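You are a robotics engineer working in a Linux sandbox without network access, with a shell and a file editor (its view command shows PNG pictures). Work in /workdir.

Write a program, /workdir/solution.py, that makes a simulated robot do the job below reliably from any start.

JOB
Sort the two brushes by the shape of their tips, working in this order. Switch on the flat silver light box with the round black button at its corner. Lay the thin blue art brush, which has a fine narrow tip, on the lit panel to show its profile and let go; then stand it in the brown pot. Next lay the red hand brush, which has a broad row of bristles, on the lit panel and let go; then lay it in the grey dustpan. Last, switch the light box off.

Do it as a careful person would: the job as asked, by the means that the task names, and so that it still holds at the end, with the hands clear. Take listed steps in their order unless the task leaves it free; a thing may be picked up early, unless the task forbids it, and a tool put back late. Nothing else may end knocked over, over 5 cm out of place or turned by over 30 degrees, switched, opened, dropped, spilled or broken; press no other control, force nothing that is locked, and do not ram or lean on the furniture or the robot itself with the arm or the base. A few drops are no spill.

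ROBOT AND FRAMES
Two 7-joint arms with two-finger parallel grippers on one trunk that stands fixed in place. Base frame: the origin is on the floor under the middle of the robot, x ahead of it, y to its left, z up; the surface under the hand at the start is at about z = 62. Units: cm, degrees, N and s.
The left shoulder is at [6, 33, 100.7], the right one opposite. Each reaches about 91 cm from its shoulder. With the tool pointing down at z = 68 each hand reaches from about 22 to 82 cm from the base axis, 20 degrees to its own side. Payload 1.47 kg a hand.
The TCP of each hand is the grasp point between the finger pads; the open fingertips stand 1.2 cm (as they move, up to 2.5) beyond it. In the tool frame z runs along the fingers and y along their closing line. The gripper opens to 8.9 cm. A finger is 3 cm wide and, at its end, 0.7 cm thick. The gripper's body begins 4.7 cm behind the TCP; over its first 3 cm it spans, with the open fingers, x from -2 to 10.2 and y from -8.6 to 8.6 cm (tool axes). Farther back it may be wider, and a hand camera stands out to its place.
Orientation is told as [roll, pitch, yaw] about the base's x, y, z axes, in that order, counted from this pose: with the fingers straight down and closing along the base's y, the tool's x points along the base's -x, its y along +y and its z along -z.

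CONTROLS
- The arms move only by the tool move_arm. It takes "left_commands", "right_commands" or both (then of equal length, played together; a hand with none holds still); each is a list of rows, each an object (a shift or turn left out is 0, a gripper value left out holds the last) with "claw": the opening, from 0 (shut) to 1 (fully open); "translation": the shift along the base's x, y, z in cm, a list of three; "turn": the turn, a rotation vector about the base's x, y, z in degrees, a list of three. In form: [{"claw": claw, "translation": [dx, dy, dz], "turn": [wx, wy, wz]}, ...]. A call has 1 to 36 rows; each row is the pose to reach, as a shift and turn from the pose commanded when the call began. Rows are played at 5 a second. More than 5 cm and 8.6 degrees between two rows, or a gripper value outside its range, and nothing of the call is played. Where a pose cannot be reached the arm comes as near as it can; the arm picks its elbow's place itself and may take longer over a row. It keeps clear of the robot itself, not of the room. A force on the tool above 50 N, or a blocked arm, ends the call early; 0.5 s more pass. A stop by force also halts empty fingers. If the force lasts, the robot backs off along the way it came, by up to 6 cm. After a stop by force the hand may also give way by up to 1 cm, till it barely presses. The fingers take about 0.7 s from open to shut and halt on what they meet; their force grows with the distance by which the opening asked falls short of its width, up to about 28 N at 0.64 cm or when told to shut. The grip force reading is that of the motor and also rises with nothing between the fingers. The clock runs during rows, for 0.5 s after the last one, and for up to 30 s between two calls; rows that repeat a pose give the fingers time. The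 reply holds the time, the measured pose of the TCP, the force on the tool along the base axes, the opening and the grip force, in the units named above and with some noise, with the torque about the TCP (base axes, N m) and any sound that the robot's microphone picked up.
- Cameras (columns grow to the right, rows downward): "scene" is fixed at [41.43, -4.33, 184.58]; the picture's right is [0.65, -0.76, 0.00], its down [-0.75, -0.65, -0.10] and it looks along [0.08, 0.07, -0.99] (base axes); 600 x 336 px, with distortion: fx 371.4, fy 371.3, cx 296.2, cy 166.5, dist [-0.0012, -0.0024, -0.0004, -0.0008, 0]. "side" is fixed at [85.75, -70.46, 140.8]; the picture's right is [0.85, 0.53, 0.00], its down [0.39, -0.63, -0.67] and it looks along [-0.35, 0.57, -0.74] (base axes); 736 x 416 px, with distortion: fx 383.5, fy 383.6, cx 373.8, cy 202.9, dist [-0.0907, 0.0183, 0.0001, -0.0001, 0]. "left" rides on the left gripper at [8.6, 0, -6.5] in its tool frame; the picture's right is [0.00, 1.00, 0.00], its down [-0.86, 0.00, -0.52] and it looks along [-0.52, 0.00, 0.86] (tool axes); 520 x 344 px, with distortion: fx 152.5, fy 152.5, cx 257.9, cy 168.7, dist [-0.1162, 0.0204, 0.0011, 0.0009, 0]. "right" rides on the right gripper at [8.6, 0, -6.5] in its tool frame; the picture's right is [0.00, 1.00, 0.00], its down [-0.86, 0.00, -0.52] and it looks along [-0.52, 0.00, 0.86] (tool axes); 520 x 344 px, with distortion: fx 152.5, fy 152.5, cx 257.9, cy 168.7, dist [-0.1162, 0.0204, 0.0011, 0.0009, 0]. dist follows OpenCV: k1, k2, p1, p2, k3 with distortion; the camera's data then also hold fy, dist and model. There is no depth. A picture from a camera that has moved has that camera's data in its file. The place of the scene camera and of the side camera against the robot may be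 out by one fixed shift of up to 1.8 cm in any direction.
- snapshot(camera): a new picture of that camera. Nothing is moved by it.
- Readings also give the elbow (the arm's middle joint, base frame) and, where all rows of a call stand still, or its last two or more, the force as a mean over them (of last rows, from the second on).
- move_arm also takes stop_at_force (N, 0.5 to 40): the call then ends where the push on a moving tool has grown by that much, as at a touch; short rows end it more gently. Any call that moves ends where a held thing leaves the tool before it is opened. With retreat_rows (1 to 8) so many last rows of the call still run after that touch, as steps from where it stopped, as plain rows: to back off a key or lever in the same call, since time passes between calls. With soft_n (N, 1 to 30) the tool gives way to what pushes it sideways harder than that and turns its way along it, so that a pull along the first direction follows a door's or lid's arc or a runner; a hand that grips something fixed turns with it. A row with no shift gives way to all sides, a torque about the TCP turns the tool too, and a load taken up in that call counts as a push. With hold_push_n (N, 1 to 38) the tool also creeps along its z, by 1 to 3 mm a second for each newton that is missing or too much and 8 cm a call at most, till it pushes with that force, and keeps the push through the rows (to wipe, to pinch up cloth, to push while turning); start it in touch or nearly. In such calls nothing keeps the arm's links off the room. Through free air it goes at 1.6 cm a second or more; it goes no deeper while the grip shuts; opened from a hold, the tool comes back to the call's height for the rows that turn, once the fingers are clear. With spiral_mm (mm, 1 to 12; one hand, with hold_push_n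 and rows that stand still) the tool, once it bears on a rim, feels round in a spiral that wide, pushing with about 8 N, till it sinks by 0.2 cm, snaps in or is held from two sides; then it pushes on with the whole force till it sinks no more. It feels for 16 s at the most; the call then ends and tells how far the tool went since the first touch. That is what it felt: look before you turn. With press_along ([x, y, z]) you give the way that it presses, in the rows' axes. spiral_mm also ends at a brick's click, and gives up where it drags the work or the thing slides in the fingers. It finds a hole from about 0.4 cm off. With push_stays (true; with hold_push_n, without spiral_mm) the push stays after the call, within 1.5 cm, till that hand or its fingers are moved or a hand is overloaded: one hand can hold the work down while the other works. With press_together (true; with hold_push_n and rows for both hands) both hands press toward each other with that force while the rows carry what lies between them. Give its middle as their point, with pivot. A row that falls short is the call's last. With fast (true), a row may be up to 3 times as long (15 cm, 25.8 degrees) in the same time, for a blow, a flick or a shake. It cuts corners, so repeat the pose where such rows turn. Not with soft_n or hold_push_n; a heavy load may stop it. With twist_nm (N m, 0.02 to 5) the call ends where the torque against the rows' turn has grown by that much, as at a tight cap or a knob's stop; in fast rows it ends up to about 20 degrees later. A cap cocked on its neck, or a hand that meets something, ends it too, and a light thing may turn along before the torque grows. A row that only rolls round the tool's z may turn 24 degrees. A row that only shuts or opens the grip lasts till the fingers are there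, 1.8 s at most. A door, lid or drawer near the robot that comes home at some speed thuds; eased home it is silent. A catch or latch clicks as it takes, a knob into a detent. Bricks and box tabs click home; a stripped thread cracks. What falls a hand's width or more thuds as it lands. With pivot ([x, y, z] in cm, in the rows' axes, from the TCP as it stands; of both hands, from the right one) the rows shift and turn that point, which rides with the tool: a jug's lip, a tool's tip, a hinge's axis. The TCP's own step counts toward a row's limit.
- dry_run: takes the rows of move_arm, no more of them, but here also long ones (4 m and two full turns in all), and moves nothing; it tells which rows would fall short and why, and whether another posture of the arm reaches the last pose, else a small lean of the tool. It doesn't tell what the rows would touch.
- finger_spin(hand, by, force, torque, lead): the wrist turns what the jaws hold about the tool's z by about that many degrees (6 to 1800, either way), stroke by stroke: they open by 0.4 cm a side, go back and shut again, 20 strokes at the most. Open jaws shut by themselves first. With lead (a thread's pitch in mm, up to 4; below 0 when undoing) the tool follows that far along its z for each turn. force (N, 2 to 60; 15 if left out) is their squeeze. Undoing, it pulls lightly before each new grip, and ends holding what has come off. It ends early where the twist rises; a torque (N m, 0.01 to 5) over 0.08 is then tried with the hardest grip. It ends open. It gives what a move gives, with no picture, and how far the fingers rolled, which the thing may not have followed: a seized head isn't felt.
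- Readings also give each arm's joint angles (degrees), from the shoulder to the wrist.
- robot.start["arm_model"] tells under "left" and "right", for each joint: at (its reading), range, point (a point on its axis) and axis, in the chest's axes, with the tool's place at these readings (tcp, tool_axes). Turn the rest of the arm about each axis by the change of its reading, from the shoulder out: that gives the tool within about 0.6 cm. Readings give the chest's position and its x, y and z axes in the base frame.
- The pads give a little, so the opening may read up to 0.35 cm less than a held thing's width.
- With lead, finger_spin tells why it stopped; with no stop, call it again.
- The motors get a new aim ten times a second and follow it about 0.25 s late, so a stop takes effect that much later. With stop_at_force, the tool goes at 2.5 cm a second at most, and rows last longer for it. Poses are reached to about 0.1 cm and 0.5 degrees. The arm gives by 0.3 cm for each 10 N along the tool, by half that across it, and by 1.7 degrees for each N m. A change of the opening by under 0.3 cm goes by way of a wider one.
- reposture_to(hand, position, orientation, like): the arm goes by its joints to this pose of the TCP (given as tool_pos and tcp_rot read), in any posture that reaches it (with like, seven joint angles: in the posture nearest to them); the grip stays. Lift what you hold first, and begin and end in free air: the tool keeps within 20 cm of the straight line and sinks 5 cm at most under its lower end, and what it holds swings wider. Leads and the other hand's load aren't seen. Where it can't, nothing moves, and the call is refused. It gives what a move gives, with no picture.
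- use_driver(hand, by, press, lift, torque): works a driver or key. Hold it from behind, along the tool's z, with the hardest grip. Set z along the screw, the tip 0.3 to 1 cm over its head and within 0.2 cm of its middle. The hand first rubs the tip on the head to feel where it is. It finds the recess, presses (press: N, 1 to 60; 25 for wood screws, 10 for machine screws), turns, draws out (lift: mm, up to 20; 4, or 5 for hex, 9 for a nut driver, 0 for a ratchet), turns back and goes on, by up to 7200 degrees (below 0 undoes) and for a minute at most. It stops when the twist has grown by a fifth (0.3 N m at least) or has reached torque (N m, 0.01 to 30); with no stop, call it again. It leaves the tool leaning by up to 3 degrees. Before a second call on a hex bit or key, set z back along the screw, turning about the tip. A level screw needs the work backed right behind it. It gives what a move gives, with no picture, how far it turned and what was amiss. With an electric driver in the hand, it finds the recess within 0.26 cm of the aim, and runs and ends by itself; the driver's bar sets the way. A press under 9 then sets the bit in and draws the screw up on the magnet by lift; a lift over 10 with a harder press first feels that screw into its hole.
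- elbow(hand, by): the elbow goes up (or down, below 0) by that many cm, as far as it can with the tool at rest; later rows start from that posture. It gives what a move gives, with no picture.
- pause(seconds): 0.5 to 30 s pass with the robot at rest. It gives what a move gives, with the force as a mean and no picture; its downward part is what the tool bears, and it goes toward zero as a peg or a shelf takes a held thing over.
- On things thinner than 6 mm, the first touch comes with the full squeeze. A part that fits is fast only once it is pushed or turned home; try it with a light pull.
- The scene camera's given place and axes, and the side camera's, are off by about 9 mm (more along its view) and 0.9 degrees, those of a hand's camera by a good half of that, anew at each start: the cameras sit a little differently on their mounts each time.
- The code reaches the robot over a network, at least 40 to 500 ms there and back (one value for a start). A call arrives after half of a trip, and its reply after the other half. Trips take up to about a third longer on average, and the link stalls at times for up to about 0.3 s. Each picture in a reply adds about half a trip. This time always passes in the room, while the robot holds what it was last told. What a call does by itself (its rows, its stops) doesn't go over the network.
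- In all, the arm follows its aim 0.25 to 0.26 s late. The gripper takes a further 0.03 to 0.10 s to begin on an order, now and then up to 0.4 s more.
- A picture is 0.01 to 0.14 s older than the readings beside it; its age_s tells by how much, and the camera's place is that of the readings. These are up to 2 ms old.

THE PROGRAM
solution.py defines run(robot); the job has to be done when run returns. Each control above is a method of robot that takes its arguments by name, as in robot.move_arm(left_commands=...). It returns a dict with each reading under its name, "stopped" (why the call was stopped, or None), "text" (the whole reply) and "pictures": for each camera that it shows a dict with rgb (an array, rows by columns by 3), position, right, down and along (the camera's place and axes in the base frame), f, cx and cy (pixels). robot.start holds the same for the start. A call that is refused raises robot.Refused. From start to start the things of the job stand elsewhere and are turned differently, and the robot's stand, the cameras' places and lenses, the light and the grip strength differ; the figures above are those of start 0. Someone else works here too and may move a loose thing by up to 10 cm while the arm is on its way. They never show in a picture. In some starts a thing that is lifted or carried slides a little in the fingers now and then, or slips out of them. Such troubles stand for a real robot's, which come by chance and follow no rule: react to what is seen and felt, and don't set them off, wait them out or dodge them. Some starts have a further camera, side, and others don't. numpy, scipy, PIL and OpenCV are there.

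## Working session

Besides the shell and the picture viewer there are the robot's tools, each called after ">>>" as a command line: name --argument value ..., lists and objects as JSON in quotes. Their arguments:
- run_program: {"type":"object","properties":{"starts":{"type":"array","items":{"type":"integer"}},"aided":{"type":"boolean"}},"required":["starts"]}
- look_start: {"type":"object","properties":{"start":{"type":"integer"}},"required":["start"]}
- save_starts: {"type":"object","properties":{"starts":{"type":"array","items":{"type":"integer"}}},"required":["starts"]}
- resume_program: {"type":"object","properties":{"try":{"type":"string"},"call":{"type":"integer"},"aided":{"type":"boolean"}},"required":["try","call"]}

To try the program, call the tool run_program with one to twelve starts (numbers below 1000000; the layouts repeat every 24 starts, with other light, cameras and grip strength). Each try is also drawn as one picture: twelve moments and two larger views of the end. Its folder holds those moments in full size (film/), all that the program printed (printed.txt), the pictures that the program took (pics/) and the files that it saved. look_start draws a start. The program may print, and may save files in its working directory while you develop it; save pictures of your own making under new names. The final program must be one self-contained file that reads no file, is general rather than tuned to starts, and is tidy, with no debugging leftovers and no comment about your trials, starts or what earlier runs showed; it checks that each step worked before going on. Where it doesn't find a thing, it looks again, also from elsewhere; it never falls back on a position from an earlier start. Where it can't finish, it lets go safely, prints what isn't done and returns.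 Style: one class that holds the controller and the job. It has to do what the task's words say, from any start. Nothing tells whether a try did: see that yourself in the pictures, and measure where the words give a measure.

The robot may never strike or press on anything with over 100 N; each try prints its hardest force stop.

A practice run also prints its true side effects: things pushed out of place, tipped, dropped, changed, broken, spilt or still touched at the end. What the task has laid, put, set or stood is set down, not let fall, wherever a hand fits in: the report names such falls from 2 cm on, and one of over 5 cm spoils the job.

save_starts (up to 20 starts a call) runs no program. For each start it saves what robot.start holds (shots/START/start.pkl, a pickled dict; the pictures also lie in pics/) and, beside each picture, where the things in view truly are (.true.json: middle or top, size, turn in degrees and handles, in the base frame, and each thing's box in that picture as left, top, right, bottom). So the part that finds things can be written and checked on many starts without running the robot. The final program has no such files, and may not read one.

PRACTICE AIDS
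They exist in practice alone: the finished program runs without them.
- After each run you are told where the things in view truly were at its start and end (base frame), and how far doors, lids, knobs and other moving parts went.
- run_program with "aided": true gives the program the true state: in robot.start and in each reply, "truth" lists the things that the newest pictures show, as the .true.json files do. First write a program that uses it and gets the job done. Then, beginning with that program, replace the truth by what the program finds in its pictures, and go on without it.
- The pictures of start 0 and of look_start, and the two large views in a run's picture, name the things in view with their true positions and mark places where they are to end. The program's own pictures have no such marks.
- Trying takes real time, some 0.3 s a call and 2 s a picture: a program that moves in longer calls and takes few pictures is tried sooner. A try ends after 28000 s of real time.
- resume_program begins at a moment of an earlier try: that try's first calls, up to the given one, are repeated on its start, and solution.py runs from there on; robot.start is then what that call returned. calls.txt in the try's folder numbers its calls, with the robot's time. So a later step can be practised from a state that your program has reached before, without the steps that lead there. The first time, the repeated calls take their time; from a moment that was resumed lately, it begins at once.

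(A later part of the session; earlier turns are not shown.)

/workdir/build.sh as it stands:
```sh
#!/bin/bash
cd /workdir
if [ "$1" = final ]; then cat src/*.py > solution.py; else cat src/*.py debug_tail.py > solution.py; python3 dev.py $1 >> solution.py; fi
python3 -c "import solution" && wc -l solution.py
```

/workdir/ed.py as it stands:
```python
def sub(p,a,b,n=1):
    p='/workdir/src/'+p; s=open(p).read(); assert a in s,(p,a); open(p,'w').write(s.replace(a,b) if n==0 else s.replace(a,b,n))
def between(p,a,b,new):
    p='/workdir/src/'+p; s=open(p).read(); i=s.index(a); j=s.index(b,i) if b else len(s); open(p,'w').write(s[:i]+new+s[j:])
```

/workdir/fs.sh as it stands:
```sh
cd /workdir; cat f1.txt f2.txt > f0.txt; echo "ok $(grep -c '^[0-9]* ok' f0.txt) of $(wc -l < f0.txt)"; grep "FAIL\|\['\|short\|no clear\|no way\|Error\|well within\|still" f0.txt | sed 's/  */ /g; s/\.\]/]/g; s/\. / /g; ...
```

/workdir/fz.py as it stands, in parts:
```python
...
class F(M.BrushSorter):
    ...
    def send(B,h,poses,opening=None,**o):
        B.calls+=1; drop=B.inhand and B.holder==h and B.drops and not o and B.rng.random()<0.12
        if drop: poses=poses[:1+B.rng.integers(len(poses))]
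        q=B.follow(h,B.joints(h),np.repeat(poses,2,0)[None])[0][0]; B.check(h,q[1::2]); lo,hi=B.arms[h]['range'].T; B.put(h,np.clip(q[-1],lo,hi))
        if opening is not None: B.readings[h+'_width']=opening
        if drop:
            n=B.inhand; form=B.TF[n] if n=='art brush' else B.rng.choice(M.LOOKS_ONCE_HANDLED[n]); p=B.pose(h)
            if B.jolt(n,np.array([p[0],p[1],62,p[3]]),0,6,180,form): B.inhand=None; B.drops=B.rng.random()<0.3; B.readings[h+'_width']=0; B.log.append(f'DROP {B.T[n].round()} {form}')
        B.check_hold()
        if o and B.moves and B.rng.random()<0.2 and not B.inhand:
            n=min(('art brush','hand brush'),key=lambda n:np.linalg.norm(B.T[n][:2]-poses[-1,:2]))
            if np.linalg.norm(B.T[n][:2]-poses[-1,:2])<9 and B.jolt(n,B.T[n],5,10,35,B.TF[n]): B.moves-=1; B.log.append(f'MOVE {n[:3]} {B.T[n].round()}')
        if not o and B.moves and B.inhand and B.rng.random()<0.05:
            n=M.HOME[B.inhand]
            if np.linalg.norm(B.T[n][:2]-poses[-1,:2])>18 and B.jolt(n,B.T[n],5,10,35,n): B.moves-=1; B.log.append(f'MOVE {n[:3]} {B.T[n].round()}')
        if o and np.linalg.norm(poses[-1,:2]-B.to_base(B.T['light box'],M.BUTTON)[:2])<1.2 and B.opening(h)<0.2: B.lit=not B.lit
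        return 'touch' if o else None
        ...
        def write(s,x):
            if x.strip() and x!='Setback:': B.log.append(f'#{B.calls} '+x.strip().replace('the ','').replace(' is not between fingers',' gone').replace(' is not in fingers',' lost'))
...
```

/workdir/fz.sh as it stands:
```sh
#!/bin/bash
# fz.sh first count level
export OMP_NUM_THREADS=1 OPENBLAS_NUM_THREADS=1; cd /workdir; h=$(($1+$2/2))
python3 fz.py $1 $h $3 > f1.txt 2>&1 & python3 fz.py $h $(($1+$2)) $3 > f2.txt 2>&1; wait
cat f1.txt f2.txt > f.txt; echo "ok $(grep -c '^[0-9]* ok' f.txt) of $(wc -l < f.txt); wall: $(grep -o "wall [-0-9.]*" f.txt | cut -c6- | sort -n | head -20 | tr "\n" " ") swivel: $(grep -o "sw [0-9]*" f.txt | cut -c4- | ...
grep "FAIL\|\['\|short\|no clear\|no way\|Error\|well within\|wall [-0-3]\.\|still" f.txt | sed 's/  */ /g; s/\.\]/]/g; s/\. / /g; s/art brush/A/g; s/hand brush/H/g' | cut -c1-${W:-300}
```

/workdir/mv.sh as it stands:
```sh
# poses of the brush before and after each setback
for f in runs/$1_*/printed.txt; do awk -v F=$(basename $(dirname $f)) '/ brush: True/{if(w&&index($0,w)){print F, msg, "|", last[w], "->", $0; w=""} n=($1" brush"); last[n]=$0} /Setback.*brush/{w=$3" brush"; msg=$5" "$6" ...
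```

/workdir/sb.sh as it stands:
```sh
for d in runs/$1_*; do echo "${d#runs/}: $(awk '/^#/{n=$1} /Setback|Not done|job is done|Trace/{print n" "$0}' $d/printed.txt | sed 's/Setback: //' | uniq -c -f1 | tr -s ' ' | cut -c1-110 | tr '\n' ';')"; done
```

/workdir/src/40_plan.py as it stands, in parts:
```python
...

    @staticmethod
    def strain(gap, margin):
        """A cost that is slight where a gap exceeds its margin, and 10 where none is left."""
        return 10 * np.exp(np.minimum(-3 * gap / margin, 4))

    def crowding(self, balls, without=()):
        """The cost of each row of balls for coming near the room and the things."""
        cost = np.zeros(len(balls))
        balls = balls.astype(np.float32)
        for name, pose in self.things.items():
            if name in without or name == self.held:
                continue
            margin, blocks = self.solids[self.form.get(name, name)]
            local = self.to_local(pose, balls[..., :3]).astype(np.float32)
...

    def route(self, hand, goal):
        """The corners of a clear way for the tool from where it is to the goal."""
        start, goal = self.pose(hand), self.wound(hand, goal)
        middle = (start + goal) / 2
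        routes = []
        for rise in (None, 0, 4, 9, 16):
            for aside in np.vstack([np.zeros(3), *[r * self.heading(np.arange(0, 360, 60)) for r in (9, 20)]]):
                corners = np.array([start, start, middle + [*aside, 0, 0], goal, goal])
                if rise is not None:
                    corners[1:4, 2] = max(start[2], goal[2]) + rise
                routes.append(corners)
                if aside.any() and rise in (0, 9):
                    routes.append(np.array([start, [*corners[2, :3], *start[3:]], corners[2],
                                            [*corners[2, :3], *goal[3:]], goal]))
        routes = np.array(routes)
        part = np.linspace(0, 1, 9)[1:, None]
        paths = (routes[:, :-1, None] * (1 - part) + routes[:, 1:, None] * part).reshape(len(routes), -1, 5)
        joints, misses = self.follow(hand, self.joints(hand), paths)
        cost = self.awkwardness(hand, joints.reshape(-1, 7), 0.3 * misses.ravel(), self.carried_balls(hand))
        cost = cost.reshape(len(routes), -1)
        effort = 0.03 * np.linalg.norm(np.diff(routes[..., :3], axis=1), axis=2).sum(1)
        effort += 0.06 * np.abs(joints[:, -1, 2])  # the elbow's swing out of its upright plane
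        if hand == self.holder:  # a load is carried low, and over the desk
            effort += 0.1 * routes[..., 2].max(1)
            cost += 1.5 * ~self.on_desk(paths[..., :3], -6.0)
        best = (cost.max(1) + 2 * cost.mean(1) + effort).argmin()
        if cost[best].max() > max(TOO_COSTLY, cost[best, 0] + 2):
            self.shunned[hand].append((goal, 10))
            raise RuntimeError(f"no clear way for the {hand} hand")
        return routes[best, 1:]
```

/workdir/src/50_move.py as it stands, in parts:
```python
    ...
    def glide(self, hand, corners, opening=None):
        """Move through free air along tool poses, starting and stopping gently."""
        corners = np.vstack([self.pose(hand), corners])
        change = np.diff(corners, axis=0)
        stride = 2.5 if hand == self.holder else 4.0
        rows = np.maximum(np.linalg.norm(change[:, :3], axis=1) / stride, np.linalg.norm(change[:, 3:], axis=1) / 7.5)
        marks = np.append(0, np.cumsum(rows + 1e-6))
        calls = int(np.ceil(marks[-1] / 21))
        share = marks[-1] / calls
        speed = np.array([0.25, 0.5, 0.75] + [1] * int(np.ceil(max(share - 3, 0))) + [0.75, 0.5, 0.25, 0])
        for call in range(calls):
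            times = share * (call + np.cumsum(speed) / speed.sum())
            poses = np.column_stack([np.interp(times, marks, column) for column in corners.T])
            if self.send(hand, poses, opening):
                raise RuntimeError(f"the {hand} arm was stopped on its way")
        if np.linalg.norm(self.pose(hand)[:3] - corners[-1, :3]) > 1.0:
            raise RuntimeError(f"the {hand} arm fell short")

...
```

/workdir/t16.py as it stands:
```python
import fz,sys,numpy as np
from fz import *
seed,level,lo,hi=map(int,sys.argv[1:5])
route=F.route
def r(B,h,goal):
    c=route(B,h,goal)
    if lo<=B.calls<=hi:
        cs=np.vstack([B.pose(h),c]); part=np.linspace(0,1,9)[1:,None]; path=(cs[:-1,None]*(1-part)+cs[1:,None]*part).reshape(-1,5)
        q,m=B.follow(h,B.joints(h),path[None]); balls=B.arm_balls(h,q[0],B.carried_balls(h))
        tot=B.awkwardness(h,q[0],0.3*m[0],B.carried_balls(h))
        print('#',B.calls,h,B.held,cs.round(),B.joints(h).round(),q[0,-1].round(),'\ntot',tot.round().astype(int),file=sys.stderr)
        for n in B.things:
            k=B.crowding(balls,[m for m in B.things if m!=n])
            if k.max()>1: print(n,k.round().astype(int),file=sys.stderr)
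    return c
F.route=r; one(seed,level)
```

```bash
cd /workdir && pkill -f fz.py; python3 - <<'EOF'
from ed import *
sub('40_plan.py','''        part = np.linspace(0, 1, 9)[1:, None]
        paths = (routes[:, :-1, None] * (1 - part) + routes[:, 1:, None] * part).reshape(len(routes), -1, 5)
''','''        paths = np.array([self.along(corners, np.linspace(0, 1, 36), 4.0) for corners in routes])
''')
sub('40_plan.py','''        best = (cost.max(1) + 2 * cost.mean(1) + effort).argmin()
''','''        given = cost[:, :1] * (np.linalg.norm(paths[..., :3] - start[:3], axis=2) < 4)  # by where the hand is now
        best = ((cost - given).max(1) + 2 * cost.mean(1) + effort).argmin()
''')
sub('40_plan.py','''    def route(self, hand, goal):''','''    @staticmethod
    def pace(corners, stride):
        """After how many rows each of these tool poses is reached, at a stride in cm."""
        change = np.diff(corners, axis=0)
        rows = np.maximum(np.linalg.norm(change[:, :3], axis=1) / stride, np.linalg.norm(change[:, 3:], axis=1) / 7.5)
        return np.append(0, np.cumsum(rows + 1e-6))

    def along(self, corners, shares, stride):
        """Tool poses at these shares of the way along some corners."""
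        marks = self.pace(corners, stride)
        return np.column_stack([np.interp(shares * marks[-1], marks, column) for column in corners.T])

    def route(self, hand, goal):''')
between('50_move.py','''        change = np.diff(corners, axis=0)
        stride''','''                raise RuntimeError(f"the {hand} arm was stopped''','''        stride = 2.5 if hand == self.holder else 4.0
        rows = self.pace(corners, stride)[-1]
        calls = int(np.ceil(rows / 21))
        speed = np.array([0.25, 0.5, 0.75] + [1] * int(np.ceil(max(rows / calls - 3, 0))) + [0.75, 0.5, 0.25, 0])
        for call in range(calls):
            poses = self.along(corners, (call + np.cumsum(speed) / speed.sum()) / calls, stride)
            if self.send(hand, poses, opening):
''')
EOF
sed -n '/def glide/,/def shift/p' src/50_move.py; ./build.sh; OMP_NUM_THREADS=1 python3 t16.py 511 2 45 54 & OMP_NUM_THREADS=1 python3 t16.py 506 2 70 75; wait
```

```text
    def glide(self, hand, corners, opening=None):
        """Move through free air along tool poses, starting and stopping gently."""
        corners = np.vstack([self.pose(hand), corners])
        stride = 2.5 if hand == self.holder else 4.0
        rows = self.pace(corners, stride)[-1]
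        calls = int(np.ceil(rows / 21))
        speed = np.array([0.25, 0.5, 0.75] + [1] * int(np.ceil(max(rows / calls - 3, 0))) + [0.75, 0.5, 0.25, 0])
        for call in range(calls):
            poses = self.along(corners, (call + np.cumsum(speed) / speed.sum()) / calls, stride)
            if self.send(hand, poses, opening):
                raise RuntimeError(f"the {hand} arm was stopped on its way")
        if np.linalg.norm(self.pose(hand)[:3] - corners[-1, :3]) > 1.0:
            raise RuntimeError(f"the {hand} arm fell short")

    def shift(self, hand, goal):
1414 solution.py
506 ok wall 4.2  calls 88 sw 32 el 7 re 0/0  #74 right arm fell short 15s
511 ok wall 13.0  calls 94 sw 41 el 8 re 1/0  #45 right arm fell short 16s# 46 right art brush [[40. 37. 87. 46. 49.]
 [40. 37. 87. 46. 49.]
 [39. 36. 87. 45. 45.]
 [38. 34. 87. 45. 41.]
 [38. 34. 87. 45. 41.]] [  76.   48.  -17.   83.  -47.    6. -112.] [  70.   41.   -7.   90.  -41.   14. -121.] 
tot [0 0 0 0 0 0 0 0 0 0 0 0 0 0 0 0 0 0 0 0 0 0 0 0 0 0 0 0 0 0 0 0]
# 73 right hand brush [[  70.   -4.   75.  -89.  -15.]
 [  70.   -4.   77.  -89.  -15.]
 [  72.  -30.   77. -103.  -15.]
 [  65.  -41.   77. -118.  -15.]
 [  65.  -41.   77. -118.  -15.]] [ 16.  58.   8.  68.  10.  50. -78.] [-13.  37.   2. 102.  21.  39. -90.] 
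tot [0 0 0 0 0 0 0 0 0 0 0 0 0 0 0 0 0 0 0 0 0 0 0 0 0 0 0 0 0 0 0 0]
# 74 right hand brush [[  71.  -32.   77. -105.  -15.]
 [  71.  -32.   77. -105.  -15.]
 [  68.  -36.   77. -111.  -15.]
 [  65.  -41.   77. -118.  -15.]
 [  65.  -41.   77. -118.  -15.]] [ -6.  46.   4.  84.  16.  47. -89.] [-13.  37.   2. 102.  21.  39. -90.] 
tot [0 0 0 0 0 0 0 0 0 0 0 0 0 0 0 0 0 0 0 0 0 0 0 0 0 0 0 0 0 0 0 0]
```

```bash
cd /workdir && python3 - <<'EOF'
s=open('fz.py').read()
s=s.replace("        if drop: poses=poses[:1+B.rng.integers(len(poses))]","        whole=poses\n        if drop: poses=poses[:1+B.rng.integers(len(poses))]")
s=s.replace("""B.log.append(f'DROP {B.T[n].round()} {form}')\n""","""B.log.append(f'DROP {B.T[n].round()} {form}')\n            elif len(whole)>len(poses): return B.send(h,whole[len(poses):],opening)\n""")
open('fz.py','w').write(s)
EOF
(nohup ./fz.sh 600 300 2 > fz1.txt 2>&1 &)
```

```text
(no output)
```

>>> run_program --starts '[91,92,93,94,95,96,97,98,99,100,101,102]'

```text
start 91: the program ran to its end; ended at 238 s after 92 calls; force stops 0; side effects: none; picture: runs/026_start91/film.png
truly, at the start (base frame, cm): light box power button middle [58.0, -11.5, 64.2], slid to -0.0 (shut 0.0, open 0.2); art brush middle [38.4, 9.2, 62.5], turned -85.0 degrees; light box top top [72.9, 5.0, 64.2], turned -90.0 degrees; brush water pot middle [52.1, 45.0, 66.2], turned 29.0 degrees; hand brush middle [46.0, -1.9, 65.9], turned -90.0 degrees; dustpan middle [78.8, -34.6, 65.2], turned 166.0 degrees; light box middle [72.0, 5.0, 63.1], turned -90.0 degrees; paper blending stump middle [66.0, 38.0, 62.7], turned -90.0 degrees
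truly, at the end (base frame, cm): light box power button middle [58.0, -11.5, 64.2], slid to -0.0 (shut 0.0, open 0.2); art brush middle [52.4, 48.7, 71.8], turned 84.0 degrees; light box top top [72.9, 5.0, 64.2], turned -90.0 degrees; brush water pot middle [52.1, 45.0, 66.2], turned 29.0 degrees; hand brush middle [73.3, -30.4, 66.3], turned -74.0 degrees; dustpan middle [78.8, -34.6, 65.2], turned 166.0 degrees
truly, parts that move: light box power button slides from 0 (shut) to 2 (open) mm: -0 at the start, -0 to 1.2 on the way, -0 at the end; top plan chest drawer slides from 0 (shut) to 613 (open) mm: 0 at the start, 0 to 0 on the way, 0 at the end; second plan chest drawer slides from 0 (shut) to 613 (open) mm: 0 at the start, 0 to 0 on the way, 0 at the end; third plan chest drawer slides from 0 (shut) to 613 (open) mm: 0 at the start, 0 to 0 on the way, 0 at the end; fourth plan chest drawer slides from 0 (shut) to 613 (open) mm: 0 at the start, 0 to 0 on the way, 0 at the end; desk lamp switch slides from 0 (shut) to 2 (open) mm: -0 at the start, -0 to -0 on the way, -0 at the end

start 92: the program ran to its end; ended at 277 s after 101 calls; force stops 0; side effects: none; picture: runs/026_start92/film.png
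truly, at the start (base frame, cm): light box power button middle [58.0, -16.5, 64.2], slid to -0.0 (shut 0.0, open 0.2); art brush middle [43.0, 15.0, 62.5], turned -90.0 degrees; light box top top [72.9, 0.0, 64.2], turned -90.0 degrees; brush water pot middle [54.1, 36.9, 66.2], turned 6.0 degrees; hand brush middle [49.7, -1.3, 65.9], turned -102.0 degrees; dustpan middle [55.1, -41.4, 65.2], turned -8.0 degrees; paper blending stump middle [66.0, 33.0, 62.7], turned -90.0 degrees; light box middle [72.0, 0.0, 63.1], turned -90.0 degrees; desk lamp middle [80.5, 30.0, 84.8], turned -65.0 degrees
truly, at the end (base frame, cm): light box power button middle [58.0, -16.5, 64.2], slid to -0.0 (shut 0.0, open 0.2); art brush middle [56.3, 39.9, 71.8], turned 56.0 degrees; light box top top [72.9, 0.0, 64.2], turned -90.0 degrees; brush water pot middle [54.1, 36.9, 66.2], turned 6.0 degrees; hand brush middle [60.6, -38.3, 66.3], turned -119.0 degrees; dustpan middle [55.1, -41.4, 65.2], turned -8.0 degrees
truly, parts that move: light box power button slides from 0 (shut) to 2 (open) mm: -0 at the start, -0 to 1.3 on the way, -0 at the end; top plan chest drawer slides from 0 (shut) to 613 (open) mm: 0 at the start, 0 to 0 on the way, 0 at the end; second plan chest drawer slides from 0 (shut) to 613 (open) mm: 0 at the start, 0 to 0 on the way, 0 at the end; third plan chest drawer slides from 0 (shut) to 613 (open) mm: 0 at the start, 0 to 0 on the way, 0 at the end; desk lamp switch slides from 0 (shut) to 2 (open) mm: -0 at the start, -0 to -0 on the way, -0 at the end

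start 93: the program ran to its end; ended at 226 s after 82 calls; force stops 0; side effects: none; picture: runs/026_start93/film.png
truly, at the start (base frame, cm): light box power button middle [53.0, -11.5, 64.2], slid to -0.0 (shut 0.0, open 0.2); art brush middle [38.0, 20.0, 62.5], turned -90.0 degrees; light box top top [67.9, 5.0, 64.2], turned -90.0 degrees; brush water pot middle [43.1, 45.0, 66.2], turned 151.0 degrees; hand brush middle [46.9, 12.7, 65.9], turned -93.0 degrees; dustpan middle [49.6, -37.4, 65.2], turned 179.0 degrees; light box middle [67.0, 5.0, 63.1], turned -90.0 degrees; paper blending stump middle [61.0, 38.0, 62.7], turned -90.0 degrees; desk lamp middle [75.5, 35.0, 84.8], turned -65.0 degrees
truly, at the end (base frame, cm): light box power button middle [53.0, -11.5, 64.2], slid to -0.0 (shut 0.0, open 0.2); art brush middle [44.4, 48.5, 71.8], turned 71.0 degrees; light box top top [67.9, 5.0, 64.2], turned -90.0 degrees; brush water pot middle [43.1, 45.0, 66.2], turned 151.0 degrees; hand brush middle [44.9, -33.2, 66.3], turned -70.0 degrees; dustpan middle [49.6, -37.4, 65.2], turned 179.0 degrees
truly, parts that move: light box power button slides from 0 (shut) to 2 (open) mm: -0 at the start, -0 to 1.3 on the way, -0 at the end; top plan chest drawer slides from 0 (shut) to 613 (open) mm: 0 at the start, 0 to 0 on the way, 0 at the end; second plan chest drawer slides from 0 (shut) to 613 (open) mm: 0 at the start, 0 to 0 on the way, 0 at the end; desk lamp switch slides from 0 (shut) to 2 (open) mm: -0 at the start, -0 to -0 on the way, -0 at the end

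start 94: the program ran to its end; ended at 234 s after 86 calls; force stops 0; side effects: none; picture: runs/026_start94/film.png
truly, at the start (base frame, cm): light box power button middle [63.0, -11.5, 64.2], slid to -0.0 (shut 0.0, open 0.2); art brush middle [44.6, 10.5, 62.5], turned 84.0 degrees; light box top top [77.9, 5.0, 64.2], turned -90.0 degrees; brush water pot middle [52.5, 38.0, 66.2], turned -135.0 degrees; hand brush middle [51.5, -18.8, 65.9], turned -102.0 degrees; dustpan middle [81.9, -33.8, 65.2], turned -173.0 degrees; paper blending stump middle [71.0, 38.0, 62.7], turned -90.0 degrees; light box middle [77.0, 5.0, 63.1], turned -90.0 degrees
truly, at the end (base frame, cm): art brush middle [52.2, 41.7, 71.9], turned 93.0 degrees; light box top top [77.9, 5.0, 64.2], turned -90.0 degrees; brush water pot middle [52.5, 38.0, 66.2], turned -135.0 degrees; hand brush middle [74.6, -32.0, 66.3], turned -53.0 degrees; dustpan middle [81.9, -33.8, 65.2], turned -173.0 degrees
truly, parts that move: light box power button slides from 0 (shut) to 2 (open) mm: -0 at the start, -0 to 1.3 on the way, -0 at the end; top plan chest drawer slides from 0 (shut) to 613 (open) mm: 0 at the start, 0 to 0 on the way, 0 at the end; second plan chest drawer slides from 0 (shut) to 613 (open) mm: 0 at the start, 0 to 0 on the way, 0 at the end; third plan chest drawer slides from 0 (shut) to 613 (open) mm: 0 at the start, 0 to 0 on the way, 0 at the end; desk lamp switch slides from 0 (shut) to 2 (open) mm: -0 at the start, -0 to -0 on the way, -0 at the end

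start 95: the program ran to its end; ended at 239 s after 90 calls; force stops 0; side effects: none; picture: runs/026_start95/film.png
truly, at the start (base frame, cm): light box power button middle [58.0, -6.5, 64.2], slid to -0.0 (shut 0.0, open 0.2); art brush middle [43.0, 25.0, 62.5], turned -90.0 degrees; light box top top [72.9, 10.0, 64.2], turned -90.0 degrees; brush water pot middle [45.9, 52.1, 66.2], turned 82.0 degrees; hand brush middle [46.0, 3.1, 65.9], turned -90.0 degrees; dustpan middle [63.2, -32.4, 65.2], turned 1.0 degrees
truly, at the end (base frame, cm): light box power button middle [58.0, -6.5, 64.2], slid to -0.0 (shut 0.0, open 0.2); art brush middle [44.8, 55.7, 71.8], turned 107.0 degrees; light box top top [72.9, 10.0, 64.2], turned -90.0 degrees; brush water pot middle [45.9, 52.1, 66.2], turned 82.0 degrees; hand brush middle [68.5, -28.1, 66.3], turned -109.0 degrees; dustpan middle [63.2, -32.4, 65.2], turned 1.0 degrees; cotton rag middle [38.5, -66.4, 80.3], its own corners [[26.5, -55.3, 80.3], [27.0, -76.9, 80.4], [48.9, -76.6, 80.3], [48.5, -55.1, 80.5]], 100% lying open
truly, parts that move: light box power button slides from 0 (shut) to 2 (open) mm: -0 at the start, -0 to 1.3 on the way, -0 at the end; top plan chest drawer slides from 0 (shut) to 613 (open) mm: 0 at the start, 0 to 0 on the way, 0 at the end; second plan chest drawer slides from 0 (shut) to 613 (open) mm: 0 at the start, 0 to 0 on the way, 0 at the end; third plan chest drawer slides from 0 (shut) to 613 (open) mm: 0 at the start, 0 to 0 on the way, 0 at the end; fourth plan chest drawer slides from 0 (shut) to 613 (open) mm: 0 at the start, 0 to 0 on the way, 0 at the end; desk lamp switch slides from 0 (shut) to 2 (open) mm: -0 at the start, -0 to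 -0 on the way, -0 at the end

start 96: the program ran to its end; ended at 213 s after 88 calls; force stops 0; side effects: none; picture: runs/026_start96/film.png
truly, at the start (base frame, cm): light box power button middle [53.0, -6.5, 64.2], slid to -0.0 (shut 0.0, open 0.2); art brush middle [46.4, 25.3, 62.5], turned 81.0 degrees; light box top top [67.9, 10.0, 64.2], turned -90.0 degrees; brush water pot middle [38.5, 52.8, 66.2], turned -123.0 degrees; hand brush middle [41.0, 3.1, 65.9], turned -90.0 degrees; dustpan middle [58.5, -30.3, 65.2], turned -13.0 degrees; light box middle [67.0, 10.0, 63.1], turned -90.0 degrees; paper blending stump middle [61.0, 43.0, 62.7], turned -90.0 degrees
truly, at the end (base frame, cm): light box power button middle [53.0, -6.5, 64.2], slid to -0.0 (shut 0.0, open 0.2); art brush middle [39.2, 56.5, 71.8], turned 81.0 degrees; light box top top [67.9, 10.0, 64.2], turned -90.0 degrees; brush water pot middle [38.5, 52.8, 66.2], turned -123.0 degrees; hand brush middle [64.1, -27.7, 66.3], turned -123.0 degrees; dustpan middle [58.5, -30.3, 65.2], turned -13.0 degrees
truly, parts that move: light box power button slides from 0 (shut) to 2 (open) mm: -0 at the start, -0 to 1.4 on the way, -0 at the end; top plan chest drawer slides from 0 (shut) to 613 (open) mm: 0 at the start, 0 to 0 on the way, 0 at the end; second plan chest drawer slides from 0 (shut) to 613 (open) mm: 0 at the start, 0 to 0 on the way, 0 at the end; desk lamp switch slides from 0 (shut) to 2 (open) mm: -0 at the start, -0 to -0 on the way, -0 at the end

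start 97: the program ran to its end; ended at 244 s after 91 calls; force stops 0; side effects: none; picture: runs/026_start97/film.png
truly, at the start (base frame, cm): light box power button middle [58.0, -6.5, 64.2], slid to -0.0 (shut 0.0, open 0.2); art brush middle [37.9, 30.8, 62.5], turned 91.0 degrees; light box top top [72.9, 10.0, 64.2], turned -90.0 degrees; brush water pot middle [52.1, 48.0, 66.2], turned -77.0 degrees; hand brush middle [46.0, 3.1, 65.9], turned -90.0 degrees; dustpan middle [66.6, -28.0, 65.2], turned 11.0 degrees
truly, at the end (base frame, cm): light box power button middle [58.0, -6.5, 64.2], slid to -0.0 (shut 0.0, open 0.2); art brush middle [54.5, 50.6, 73.5], turned 62.0 degrees; light box top top [72.9, 10.0, 64.2], turned -90.0 degrees; brush water pot middle [52.1, 48.0, 66.2], turned -77.0 degrees; hand brush middle [71.2, -23.5, 66.3], turned -100.0 degrees; dustpan middle [66.6, -28.0, 65.2], turned 11.0 degrees
truly, parts that move: light box power button slides from 0 (shut) to 2 (open) mm: -0 at the start, -0 to 1.4 on the way, -0 at the end; top plan chest drawer slides from 0 (shut) to 613 (open) mm: 0 at the start, 0 to 0 on the way, 0 at the end; second plan chest drawer slides from 0 (shut) to 613 (open) mm: 0 at the start, 0 to 0 on the way, 0 at the end; third plan chest drawer slides from 0 (shut) to 613 (open) mm: 0 at the start, 0 to 0 on the way, 0 at the end; fourth plan chest drawer slides from 0 (shut) to 613 (open) mm: 0 at the start, 0 to 0 on the way, 0 at the end; desk lamp switch slides from 0 (shut) to 2 (open) mm: -0 at the start, -0 to -0 on the way, -0 at the end

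start 98: the program ran to its end; ended at 212 s after 88 calls; force stops 0; side effects: none; picture: runs/026_start98/film.png
truly, at the start (base frame, cm): art brush middle [51.3, 19.8, 62.5], turned 71.0 degrees; light box top top [77.9, 0.0, 64.2], turned -90.0 degrees; brush water pot middle [57.9, 43.4, 66.2], turned 119.0 degrees; hand brush middle [51.0, -6.9, 65.9], turned -90.0 degrees; dustpan middle [60.8, -41.8, 65.2], turned -7.0 degrees
truly, at the end (base frame, cm): art brush middle [59.3, 46.9, 71.8], turned 71.0 degrees; light box top top [77.9, 0.0, 64.2], turned -90.0 degrees; brush water pot middle [57.9, 43.4, 66.2], turned 119.0 degrees; hand brush middle [66.1, -38.2, 66.3], turned -117.0 degrees; dustpan middle [60.8, -41.8, 65.2], turned -7.0 degrees
truly, parts that move: top plan chest drawer slides from 0 (shut) to 613 (open) mm: 0 at the start, 0 to 0 on the way, 0 at the end; second plan chest drawer slides from 0 (shut) to 613 (open) mm: 0 at the start, 0 to 0 on the way, 0 at the end; light box power button slides from 0 (shut) to 2 (open) mm: -0 at the start, -0 to 1.4 on the way, -0 at the end; third plan chest drawer slides from 0 (shut) to 613 (open) mm: 0 at the start, 0 to 0 on the way, 0 at the end; desk lamp switch slides from 0 (shut) to 2 (open) mm: -0 at the start, -0 to -0 on the way, -0 at the end; fourth plan chest drawer slides from 0 (shut) to 613 (open) mm: 0 at the start, 0 to 0 on the way, 0 at the end

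start 99: the program ran to its end; ended at 380 s after 130 calls; force stops 0; side effects: none; picture: runs/026_start99/film.png
truly, at the start (base frame, cm): light box power button middle [58.0, -6.5, 64.2], slid to -0.0 (shut 0.0, open 0.2); art brush middle [40.5, 13.6, 62.5], turned -95.0 degrees; light box top top [72.9, 10.0, 64.2], turned -90.0 degrees; brush water pot middle [53.4, 47.0, 66.2], turned 163.0 degrees; hand brush middle [46.0, 3.1, 65.9], turned -90.0 degrees; dustpan middle [62.4, -27.8, 65.2], turned 0.0 degrees; desk lamp middle [80.5, 40.0, 84.8], turned -65.0 degrees; paper blending stump middle [66.0, 43.0, 62.7], turned -90.0 degrees; light box middle [72.0, 10.0, 63.1], turned -90.0 degrees; desk lamp switch middle [89.0, 38.8, 64.2], slid to -0.0 (shut 0.0, open 0.2)
truly, at the end (base frame, cm): light box power button middle [58.0, -6.5, 64.2], slid to -0.0 (shut 0.0, open 0.2); art brush middle [54.9, 50.4, 71.9], turned 64.0 degrees; light box top top [72.9, 10.0, 64.2], turned -90.0 degrees; brush water pot middle [53.4, 47.0, 66.2], turned 163.0 degrees; hand brush middle [43.3, 2.9, 63.8], turned -108.0 degrees; dustpan middle [62.4, -27.8, 65.2], turned 0.0 degrees
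truly, parts that move: light box power button slides from 0 (shut) to 2 (open) mm: -0 at the start, -0 to 1.4 on the way, -0 at the end; desk lamp switch slides from 0 (shut) to 2 (open) mm: -0 at the start, -0 to -0 on the way, -0 at the end; top plan chest drawer slides from 0 (shut) to 613 (open) mm: 0 at the start, 0 to 0 on the way, 0 at the end; second plan chest drawer slides from 0 (shut) to 613 (open) mm: 0 at the start, 0 to 0 on the way, 0 at the end; third plan chest drawer slides from 0 (shut) to 613 (open) mm: 0 at the start, 0 to 0 on the way, 0 at the end; fourth plan chest drawer slides from 0 (shut) to 613 (open) mm: 0 at the start, 0 to 0 on the way, 0 at the end

start 100: the program ran to its end; ended at 226 s after 85 calls; force stops 0; side effects: none; picture: runs/026_start100/film.png
truly, at the start (base frame, cm): light box power button middle [63.0, -11.5, 64.2], slid to -0.0 (shut 0.0, open 0.2); art brush middle [47.8, 23.1, 62.5], turned -43.0 degrees; light box top top [77.9, 5.0, 64.2], turned -90.0 degrees; brush water pot middle [53.7, 37.9, 66.2], turned -107.0 degrees; hand brush middle [51.0, -1.9, 65.9], turned -90.0 degrees; dustpan middle [57.0, -34.6, 65.2], turned 16.0 degrees; light box middle [77.0, 5.0, 63.1], turned -90.0 degrees
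truly, at the end (base frame, cm): light box power button middle [63.0, -11.5, 64.2], slid to -0.0 (shut 0.0, open 0.2); art brush middle [54.8, 41.5, 71.8], turned 74.0 degrees; light box top top [77.9, 5.0, 64.2], turned -90.0 degrees; brush water pot middle [53.7, 37.9, 66.2], turned -107.0 degrees; hand brush middle [60.3, -29.5, 66.3], turned -94.0 degrees; dustpan middle [57.0, -34.6, 65.2], turned 16.0 degrees
truly, parts that move: light box power button slides from 0 (shut) to 2 (open) mm: -0 at the start, -0 to 1.4 on the way, -0 at the end; top plan chest drawer slides from 0 (shut) to 613 (open) mm: 0 at the start, 0 to 0 on the way, 0 at the end; second plan chest drawer slides from 0 (shut) to 613 (open) mm: 0 at the start, 0 to 0 on the way, 0 at the end; third plan chest drawer slides from 0 (shut) to 613 (open) mm: 0 at the start, 0 to 0 on the way, 0 at the end; desk lamp switch slides from 0 (shut) to 2 (open) mm: -0 at the start, -0 to -0 on the way, -0 at the end

start 101: the program ran to its end; ended at 283 s after 103 calls; force stops 0; side effects: none; picture: runs/026_start101/film.png
truly, at the start (base frame, cm): light box power button middle [58.0, -6.5, 64.2], slid to -0.0 (shut 0.0, open 0.2); art brush middle [39.4, 19.4, 62.5], turned -84.0 degrees; light box top top [72.9, 10.0, 64.2], turned -90.0 degrees; brush water pot middle [42.5, 41.5, 66.2], turned -96.0 degrees; hand brush middle [45.9, -12.1, 65.9], turned 112.0 degrees; dustpan middle [76.8, -31.7, 65.2], turned 174.0 degrees; light box middle [72.0, 10.0, 63.1], turned -90.0 degrees; paper blending stump middle [66.0, 43.0, 62.7], turned -90.0 degrees; desk lamp middle [80.5, 40.0, 84.8], turned -65.0 degrees; top plan chest drawer middle [65.5, 7.0, 53.2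], slid to 0.0 (shut 0.0, open 61.3); desk lamp switch middle [89.0, 38.8, 64.2], slid to -0.0 (shut 0.0, open 0.2)
truly, at the end (base frame, cm): light box power button middle [58.0, -6.5, 64.2], slid to -0.0 (shut 0.0, open 0.2); art brush middle [42.9, 45.2, 71.8], turned 85.0 degrees; light box top top [72.9, 10.0, 64.2], turned -90.0 degrees; brush water pot middle [42.5, 41.5, 66.2], turned -96.0 degrees; hand brush middle [70.8, -27.3, 66.3], turned -65.0 degrees; dustpan middle [76.8, -31.7, 65.2], turned 174.0 degrees; cotton rag middle [38.5, -66.4, 80.3], its own corners [[26.5, -55.3, 80.3], [27.0, -76.9, 80.4], [48.9, -76.6, 80.3], [48.5, -55.1, 80.5]], 100% lying open
truly, parts that move: light box power button slides from 0 (shut) to 2 (open) mm: -0 at the start, -0 to 1.4 on the way, -0 at the end; top plan chest drawer slides from 0 (shut) to 613 (open) mm: 0 at the start, 0 to 0 on the way, 0 at the end; desk lamp switch slides from 0 (shut) to 2 (open) mm: -0 at the start, -0 to -0 on the way, -0 at the end; second plan chest drawer slides from 0 (shut) to 613 (open) mm: 0 at the start, 0 to 0 on the way, 0 at the end; third plan chest drawer slides from 0 (shut) to 613 (open) mm: 0 at the start, 0 to 0 on the way, 0 at the end; fourth plan chest drawer slides from 0 (shut) to 613 (open) mm: 0 at the start, 0 to 0 on the way, 0 at the end

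start 102: the program ran to its end; ended at 236 s after 89 calls; force stops 0; side effects: none; picture: runs/026_start102/film.png
truly, at the start (base frame, cm): light box power button middle [63.0, -16.5, 64.2], slid to -0.0 (shut 0.0, open 0.2); art brush middle [50.8, 26.9, 62.5], turned -1.0 degrees; light box top top [77.9, 0.0, 64.2], turned -90.0 degrees; brush water pot middle [56.5, 40.5, 66.2], turned -5.0 degrees; hand brush middle [54.3, 4.4, 65.9], turned -99.0 degrees; dustpan middle [60.6, -40.3, 65.2], turned 12.0 degrees; light box middle [77.0, 0.0, 63.1], turned -90.0 degrees
truly, at the end (base frame, cm): light box power button middle [63.0, -16.5, 64.2], slid to -0.0 (shut 0.0, open 0.2); art brush middle [57.6, 44.1, 71.8], turned 74.0 degrees; light box top top [77.9, 0.0, 64.2], turned -90.0 degrees; brush water pot middle [56.5, 40.5, 66.2], turned -5.0 degrees; hand brush middle [65.8, -35.2, 66.3], turned -99.0 degrees; dustpan middle [60.6, -40.3, 65.2], turned 12.0 degrees
truly, parts that move: light box power button slides from 0 (shut) to 2 (open) mm: -0 at the start, -0 to 1.3 on the way, -0 at the end; top plan chest drawer slides from 0 (shut) to 613 (open) mm: 0 at the start, 0 to 0 on the way, 0 at the end; second plan chest drawer slides from 0 (shut) to 613 (open) mm: 0 at the start, 0 to 0 on the way, 0 at the end; third plan chest drawer slides from 0 (shut) to 613 (open) mm: 0 at the start, 0 to 0 on the way, 0 at the end; desk lamp switch slides from 0 (shut) to 2 (open) mm: -0 at the start, -0 to -0 on the way, -0 at the end; fourth plan chest drawer slides from 0 (shut) to 613 (open) mm: 0 at the start, 0 to 0 on the way, 0 at the end
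```

```bash
cd /workdir && ./sb.sh 026; ./mv.sh 026; grep -v "^   \(pot\|dustpan\|art brush\): " runs/026_start99/printed.txt | awk '/^#5[0-9] /{f=1} f' | cut -c1-175 | head -75
```

```text
026_start100:  1 #85 The job is done.;
026_start101:  1 #66 the hand brush does not lie well within the light box; 1 #103 The job is done.;
026_start102:  1 #89 The job is done.;
026_start91:  1 #92 The job is done.;
026_start92:  1 #65 the hand brush does not lie well within the light box; 1 #101 The job is done.;
026_start93:  1 #82 The job is done.;
026_start94:  1 #86 The job is done.;
026_start95:  1 #90 The job is done.;
026_start96:  1 #88 The job is done.;
026_start97:  1 #91 The job is done.;
026_start98:  1 #88 The job is done.;
026_start99:  6 #60 the hand brush was not seen to lie still; 1 #130 Not done: lay the hand brush on the lit panel; lay the hand brush in the dustpan;
026_start101 does not lie | H [65.1 10.1 64.2 89.7] d1.0 -> H [65.2 11. 64.2 90.1] d0.8 
026_start92 does not lie | H [ 64.5 5.7 64.2 270.3] d0.8 -> H [ 64.5 5.6 64.2 270.4] d0.8 
026_start99 was not seen | H [ 41.2 3.3 62. 254.7] d0.8 -> H [41.9 3.7 62. 74.3] d0.8 
026_start99 was not seen | H [ 41.2 3.2 62. 254.7] d0.8 -> H [41.9 3.7 62. 74.7] d0.8 
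026_start99 was not seen | H [ 41.2 3.2 62. 254.7] d0.8 -> H [41.9 3.7 62. 74.5] d0.8 
026_start99 was not seen | H [ 41.2 3.2 62. 254.6] d0.8 -> H [41.9 3.7 62. 74.5] d0.8 
026_start99 was not seen | H [ 41.2 3.2 62. 254.6] d0.8 -> H [41.9 3.7 62. 74.4] d0.8 
#50 move l t117 p[44.64, 2.22, 80.19] r[0.2, -0.1, 71.2] F[0.6, -0.3, -0.2] w6.32 q[30, 19, 8, 122, -4, 39, -67] 
#51 snap left
   hand brush: True [42.5  3.9 62.  74.9]  d0.7 sc [(0.59, 1.0)] 
   plan_grasp ['hand brush', 'light box'] -> (np.float64(5.207962761440832), 'left', array([  3. ,   0. ,   6.2, 180. ,   0. ]), 0)  (2.4s)
#52 move l t124 p[39.49, 12.32, 80.28] r[0.3, 0.1, 162.9] F[-0.5, 0.2, 0.1] w6.32 q[34, 3, -2, 145, 1, 32, 14] 
#53 move l t128 p[43.3, 6.76, 80.15] r[0.0, -0.2, -104.9] F[-0.5, 0.5, 0.1] w6.32 q[46, 13, -11, 131, 5, 36, 107] 
#54 snap left
   hand brush: True [ 42.2   6.4  62.  254.1]  d0.7 sc [(0.62, 1.0)] 
   plan_grasp ['hand brush', 'light box'] -> (np.float64(4.366351885794346), 'left', array([  3. ,   0. ,   6.2, 180. ,   0. ]), 0)  (2.7s)
#55 move l t135 p[37.86, 12.97, 80.17] r[0.2, 0.0, 164.9] F[-0.7, -0.4, 0.2] w6.32 q[37, 0, -5, 148, 0, 32, 17] 
#56 move l t139 p[41.29, 3.49, 80.13] r[0.2, 0.1, 74.4] F[-0.5, -0.3, 0.1] w6.32 q[34, 14, 6, 130, -2, 36, -64] 
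#57 snap left
   hand brush: True [42.   4.2 62.  74.6]  d0.7 sc [(0.63, 1.0)] 
   plan_grasp ['hand brush', 'light box'] -> (np.float64(5.2161370183342015), 'left', array([  3. ,   0. ,   6.2, 180. ,   0. ]), 0)  (2.5s)
#58 move l t146 p[37.55, 13.01, 80.25] r[0.1, 0.1, 164.3] F[0.0, 0.7, -0.5] w6.32 q[34, 0, -2, 148, 0, 32, 16] 
#59 move l t150 p[42.71, 7.03, 80.24] r[0.2, 0.0, -105.6] F[-0.7, 0.4, -0.2] w6.32 q[46, 12, -11, 133, 4, 35, 107] 
#60 snap left
   hand brush: True [ 41.2   3.3  62.  254.7]  d0.8 sc [(0.62, 1.0)] 
Setback: the hand brush was not seen to lie still
   plan_grasp ['hand brush', 'light box'] -> (np.float64(4.393542607728801), 'left', array([  3. ,   0. ,   6.2, 180. ,   0. ]), 0)  (2.3s)
#61 move l t157 p[37.07, 11.46, 80.16] r[0.3, -0.2, 164.7] F[-0.3, 0.8, -0.9] w6.32 q[38, 1, -4, 148, 1, 32, 19] 
#62 move l t161 p[40.35, 0.35, 80.16] r[0.2, 0.0, 74.7] F[0.6, 0.1, 0.6] w6.32 q[35, 16, 8, 127, -4, 37, -59] 
#63 snap left
   hand brush: True [41.9  3.7 62.  74.3]  d0.8 sc [(0.62, 1.0)] 
   plan_grasp ['hand brush', 'light box'] -> (np.float64(5.215904504881175), 'left', array([  3. ,   0. ,   6.2, 180. ,   0. ]), 0)  (2.3s)
#64 move l t167 p[37.03, 11.24, 80.25] r[0.3, 0.0, 164.3] F[-0.2, 0.8, -0.2] w6.32 q[36, 1, -1, 148, 1, 32, 19] 
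#65 move l t171 p[42.72, 6.55, 80.17] r[0.1, -0.3, -105.8] F[0.1, 0.2, -1.1] w6.32 q[46, 12, -10, 132, 4, 36, 107] 
#66 snap left
   hand brush: True [ 41.2   3.2  62.  254.7]  d0.8 sc [(0.61, 1.0)] 
   plan_grasp ['hand brush', 'light box'] -> (np.float64(4.393786309244151), 'left', array([  3. ,   0. ,   6.2, 180. ,   0. ]), 0)  (2.0s)
#67 move l t178 p[37.03, 11.19, 80.19] r[0.1, -0.3, 164.5] F[0.5, 0.6, -0.6] w6.32 q[38, 1, -3, 147, 0, 32, 19] 
#68 move l t181 p[40.42, 0.28, 80.14] r[0.2, -0.3, 74.8] F[0.2, 0.1, 0.3] w6.32 q[35, 16, 9, 127, -4, 38, -58] 
#69 snap left
   hand brush: True [41.9  3.6 62.  74.5]  d0.8 sc [(0.62, 1.0)] 
   plan_grasp ['hand brush', 'light box'] -> (np.float64(5.217325867504631), 'left', array([  3. ,   0. ,   6.2, 180. ,   0. ]), 0)  (2.1s)
#70 move l t188 p[37.17, 11.19, 80.19] r[0.2, -0.1, 164.6] F[0.7, -0.3, 0.1] w6.32 q[36, 1, -1, 147, 1, 32, 19] 
#71 move l t191 p[42.76, 6.49, 80.17] r[-0.1, -0.1, -105.4] F[-0.2, -0.3, 0.4] w6.32 q[47, 13, -11, 132, 4, 36, 107] 
#72 snap left
   hand brush: True [ 41.2   3.2  62.  254.7]  d0.8 sc [(0.63, 1.0)] 
Setback: the hand brush was not seen to lie still
   plan_grasp ['hand brush', 'light box'] -> (np.float64(4.393728565394521), 'left', array([  3. ,   0. ,   6.2, 180. ,   0. ]), 0)  (2.0s)
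#73 move l t198 p[37.0, 11.13, 80.2] r[0.0, -0.1, 164.6] F[0.3, -0.5, 0.2] w6.32 q[39, 1, -3, 147, 0, 32, 20] 
#74 move l t202 p[40.4, 0.25, 80.15] r[0.2, -0.3, 74.7] F[-0.2, -0.4, 0.8] w6.32 q[35, 16, 8, 127, -4, 38, -59] 
#75 snap left
   hand brush: True [41.9  3.7 62.  74.7]  d0.8 sc [(0.62, 1.0)] 
   plan_grasp ['hand brush', 'light box'] -> (np.float64(5.219231721867842), 'left', array([  3. ,   0. ,   6.2, 180. ,   0. ]), 0)  (1.9s)
#76 move l t208 p[37.03, 11.24, 80.27] r[0.2, -0.2, 164.5] F[-0.2, 0.2, 0.2] w6.32 q[36, 1, -1, 147, 0, 32, 19] 
#77 move l t212 p[42.66, 6.51, 80.26] r[-0.1, -0.2, -105.3] F[-0.1, -0.4, 0.4] w6.32 q[47, 12, -11, 132, 5, 36, 107] 
#78 snap left
   hand brush: True [ 41.2   3.2  62.  254.8]  d0.8 sc [(0.62, 1.0)] 
   plan_grasp ['hand brush', 'light box'] -> (np.float64(4.39374069652453), 'left', array([  3. ,   0. ,   6.2, 180. ,   0. ]), 0)  (2.0s)
#79 move l t218 p[37.0, 11.27, 80.24] r[0.2, 0.0, 164.5] F[-0.7, -0.9, 0.2] w6.32 q[39, 1, -4, 148, 0, 32, 19] 
#80 move l t222 p[40.41, 0.24, 80.21] r[0.3, -0.3, 74.8] F[-0.1, -0.3, -0.8] w6.32 q[36, 16, 8, 127, -4, 38, -59] 
#81 snap left
   hand brush: True [41.9  3.7 62.  74.7]  d0.8 sc [(0.62, 1.0)] 
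   plan_grasp ['hand brush', 'light box'] -> (np.float64(5.218528873065993), 'left', array([  3. ,   0. ,   6.2, 180. ,   0. ]), 0)  (2.0s)
#82 move l t228 p[37.06, 11.13, 80.17] r[0.0, -0.3, 164.5] F[0.5, -0.6, 0.1] w6.32 q[37, 1, -2, 147, 0, 32, 19] 
#83 move l t232 p[42.7, 6.58, 80.2] r[0.0, -0.4, -105.5] F[-1.8, 0.5, 0.4] w6.32 q[47, 12, -11, 132, 5, 36, 107] 
#84 snap left
   hand brush: True [ 41.2   3.2  62.  254.7]  d0.8 sc [(0.61, 1.0)] 
Setback: the hand brush was not seen to lie still
   plan_grasp ['hand brush', 'light box'] -> (np.float64(4.3937762005998175), 'left', array([  3. ,   0. ,   6.2, 180. ,   0. ]), 0)  (2.1s)
#85 move l t239 p[36.99, 11.16, 80.15] r[0.1, -0.3, 164.5] F[0.1, 0.7, -0.5] w6.32 q[39, 1, -4, 147, 1, 32, 19] 
#86 move l t242 p[40.38, 0.27, 80.16] r[0.3, -0.3, 74.8] F[-0.6, -0.6, -1.1] w6.32 q[36, 16, 8, 127, -4, 38, -59] 
#87 snap left
   hand brush: True [41.9  3.7 62.  74.5]  d0.8 sc [(0.62, 1.0)] 
   plan_grasp ['hand brush', 'light box'] -> (np.float64(5.218114100291002), 'left', array([  3. ,   0. ,   6.2, 180. ,   0. ]), 0)  (2.0s)
#88 move l t249 p[37.03, 11.16, 80.24] r[0.0, -0.3, 164.5] F[-0.2, 0.0, 0.5] w6.32 q[36, 1, -1, 147, 0, 32, 19] 
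#89 move l t252 p[42.73, 6.42, 80.15] r[0.0, -0.2, -105.5] F[-0.2, -0.2, -0.1] w6.32 q[47, 13, -11, 132, 4, 36, 107] 
#90 snap left
   hand brush: True [ 41.1   3.1  62.  254.8]  d0.8 sc [(0.62, 1.0)] 
   plan_grasp ['hand brush', 'light box'] -> (np.float64(4.394690062943498), 'left', array([  3. ,   0. ,   6.2, 180. ,   0. ]), 0)  (2.1s)
#91 move l t259 p[36.98, 11.12, 80.21] r[0.1, -0.3, 164.7] F[-0.5, -0.3, 0.2] w6.32 q[39, 1, -4, 147, 0, 32, 20] 
#92 move l t263 p[40.27, 0.22, 80.17] r[0.2, -0.2, 74.8] F[0.5, 0.1, -0.6] w6.32 q[35, 16, 8, 127, -4, 38, -59] 
#93 snap left
```

```bash
cd /workdir && grep -v "False" runs/026_start97/printed.txt | grep -A16 "plan_ending \['pot" | cut -c1-175 | head -30; ./fs.sh
```

```text
   plan_ending ['pot'] -> (np.float64(1.757713343187072), array([53.1, 48.2, 77.1, 60. , 56. ]))  (0.1s)
#43 move l t110 p[53.82, 14.47, 88.58] r[0.0, -16.4, 97.9] F[-0.2, -0.6, -0.6] w0.89 q[16, 20, 12, 104, -19, 67, -45] 
#44 move l t115 p[47.16, 37.83, 88.49] r[-0.2, -56.0, 60.4] F[0.9, -0.6, 0.0] w0.89 q[17, -5, -1, 149, -79, 55, -43] 
#45 snap left
   pot: True [53.1 48.4 62.   0. ]  d1.6 sc [(0.57, 0.84)] 
#46 move l t119 p[53.6, 49.22, 87.52] r[-0.2, -56.0, 60.4] F[0.2, 0.2, -0.2] w0.89 q[5, 6, -12, 138, -96, 41, -44] 
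#47 move l t124 p[53.67, 49.26, 77.68] r[-0.2, -56.0, 60.4] F[0.4, -0.3, -0.5] w0.89 q[7, 23, -13, 134, -107, 41, -25] stopped in row 23 (left hand): the force on the tool cha
   set_down [] -> 0.5992251774602835  (0.0s)
#48 snap left
#49 move l t126 p[53.68, 49.26, 77.7] r[-0.2, -56.0, 60.4] F[0.4, 0.3, 0.3] w3.05 q[7, 23, -13, 134, -107, 41, -25] 
#50 move l t129 p[48.77, 40.6, 84.46] r[-0.2, -56.0, 60.4] F[-0.3, 0.3, 0.0] w3.05 q[16, 4, -7, 147, -89, 50, -36] 
#51 snap left
   pot: True [52.9 48.8 62.   0. ]  d0.7 sc [(0.64, 0.89), (0.68, 1.0)] 
   art brush: True [ 53.7  47.8  62.  234.7] standing brush d0.7 sc [(0.49, 1.0), (0.76, 1.0)] 
   plan_grasp ['hand brush', 'light box'] -> (np.float64(4.432030279906518), 'left', array([  3. ,   0. ,   6.2, 180. ,   0. ]), 0)  (2.5s)
#52 move l t138 p[46.55, -0.38, 80.32] r[-0.2, -0.1, 89.8] F[0.7, -0.4, 0.4] w6.32 q[36, 23, 4, 115, -3, 41, -49] 
#53 snap left
ok 128 of 130
661 FAIL wall 6.6 calls 50 sw 16 el 5 re 1/0 DROP [ 50 15 62 -268] A; #30 A lost; #32 no way to take A; #34 no way to take A; #36 no way to take A; #38 no way to take A; #40 no way to take A; #50 Not done: lay A on lit panel; stand A in pot; lay H on lit panel; lay H in dustpan 10s
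752 FAIL wall 12.7 calls 100 sw 41 el 6 re 1/0 MOVE han [ 56 -10 62 250]; #55 H gone; MOVE han [ 79 5 64 -138]; #78 H gone; #100 no clear way for right hand x12; #100 Not done: switch light box off 59s
785 ok wall 3.9 ('travel<rest<switch', array([ 29., -19., -23])) calls 98 sw 28 el 9 re 0/0 ['arms@61 -0.2 r travel<approach<grip [38 28 82 31 56] [ 45 32 110 27 -0] balls (np.int64(20), np.int64(11), np.int64(0))', 'arms@62 -0.1 r travel<approach<grip [ 20 10 91 -53 40] [ 45 32 110 27 -0] balls (np.int64(0), np.int64(11), np.int64(0))'] MOVE art [
795 ok wall 14.5 calls 134 sw 30 el 5 re 1/0 MOVE art [ 48 12 62 -124]; #32 A gone; #43 no clear way for left hand x2; DROP [53 40 62 39] A; #60 A lost; MOVE han [ 49 -4 62 244]; #95 H gone 27s
811 ok wall 6.8 calls 118 sw 41 el 6 re 1/0 MOVE art [ 47 10 62 282]; #24 A gone; MOVE art [ 52 2 62 269]; #33 A gone; #37 no way to take A; DROP [ 70 5 64 197] A; #62 A lost 21s
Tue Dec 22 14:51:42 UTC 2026
```

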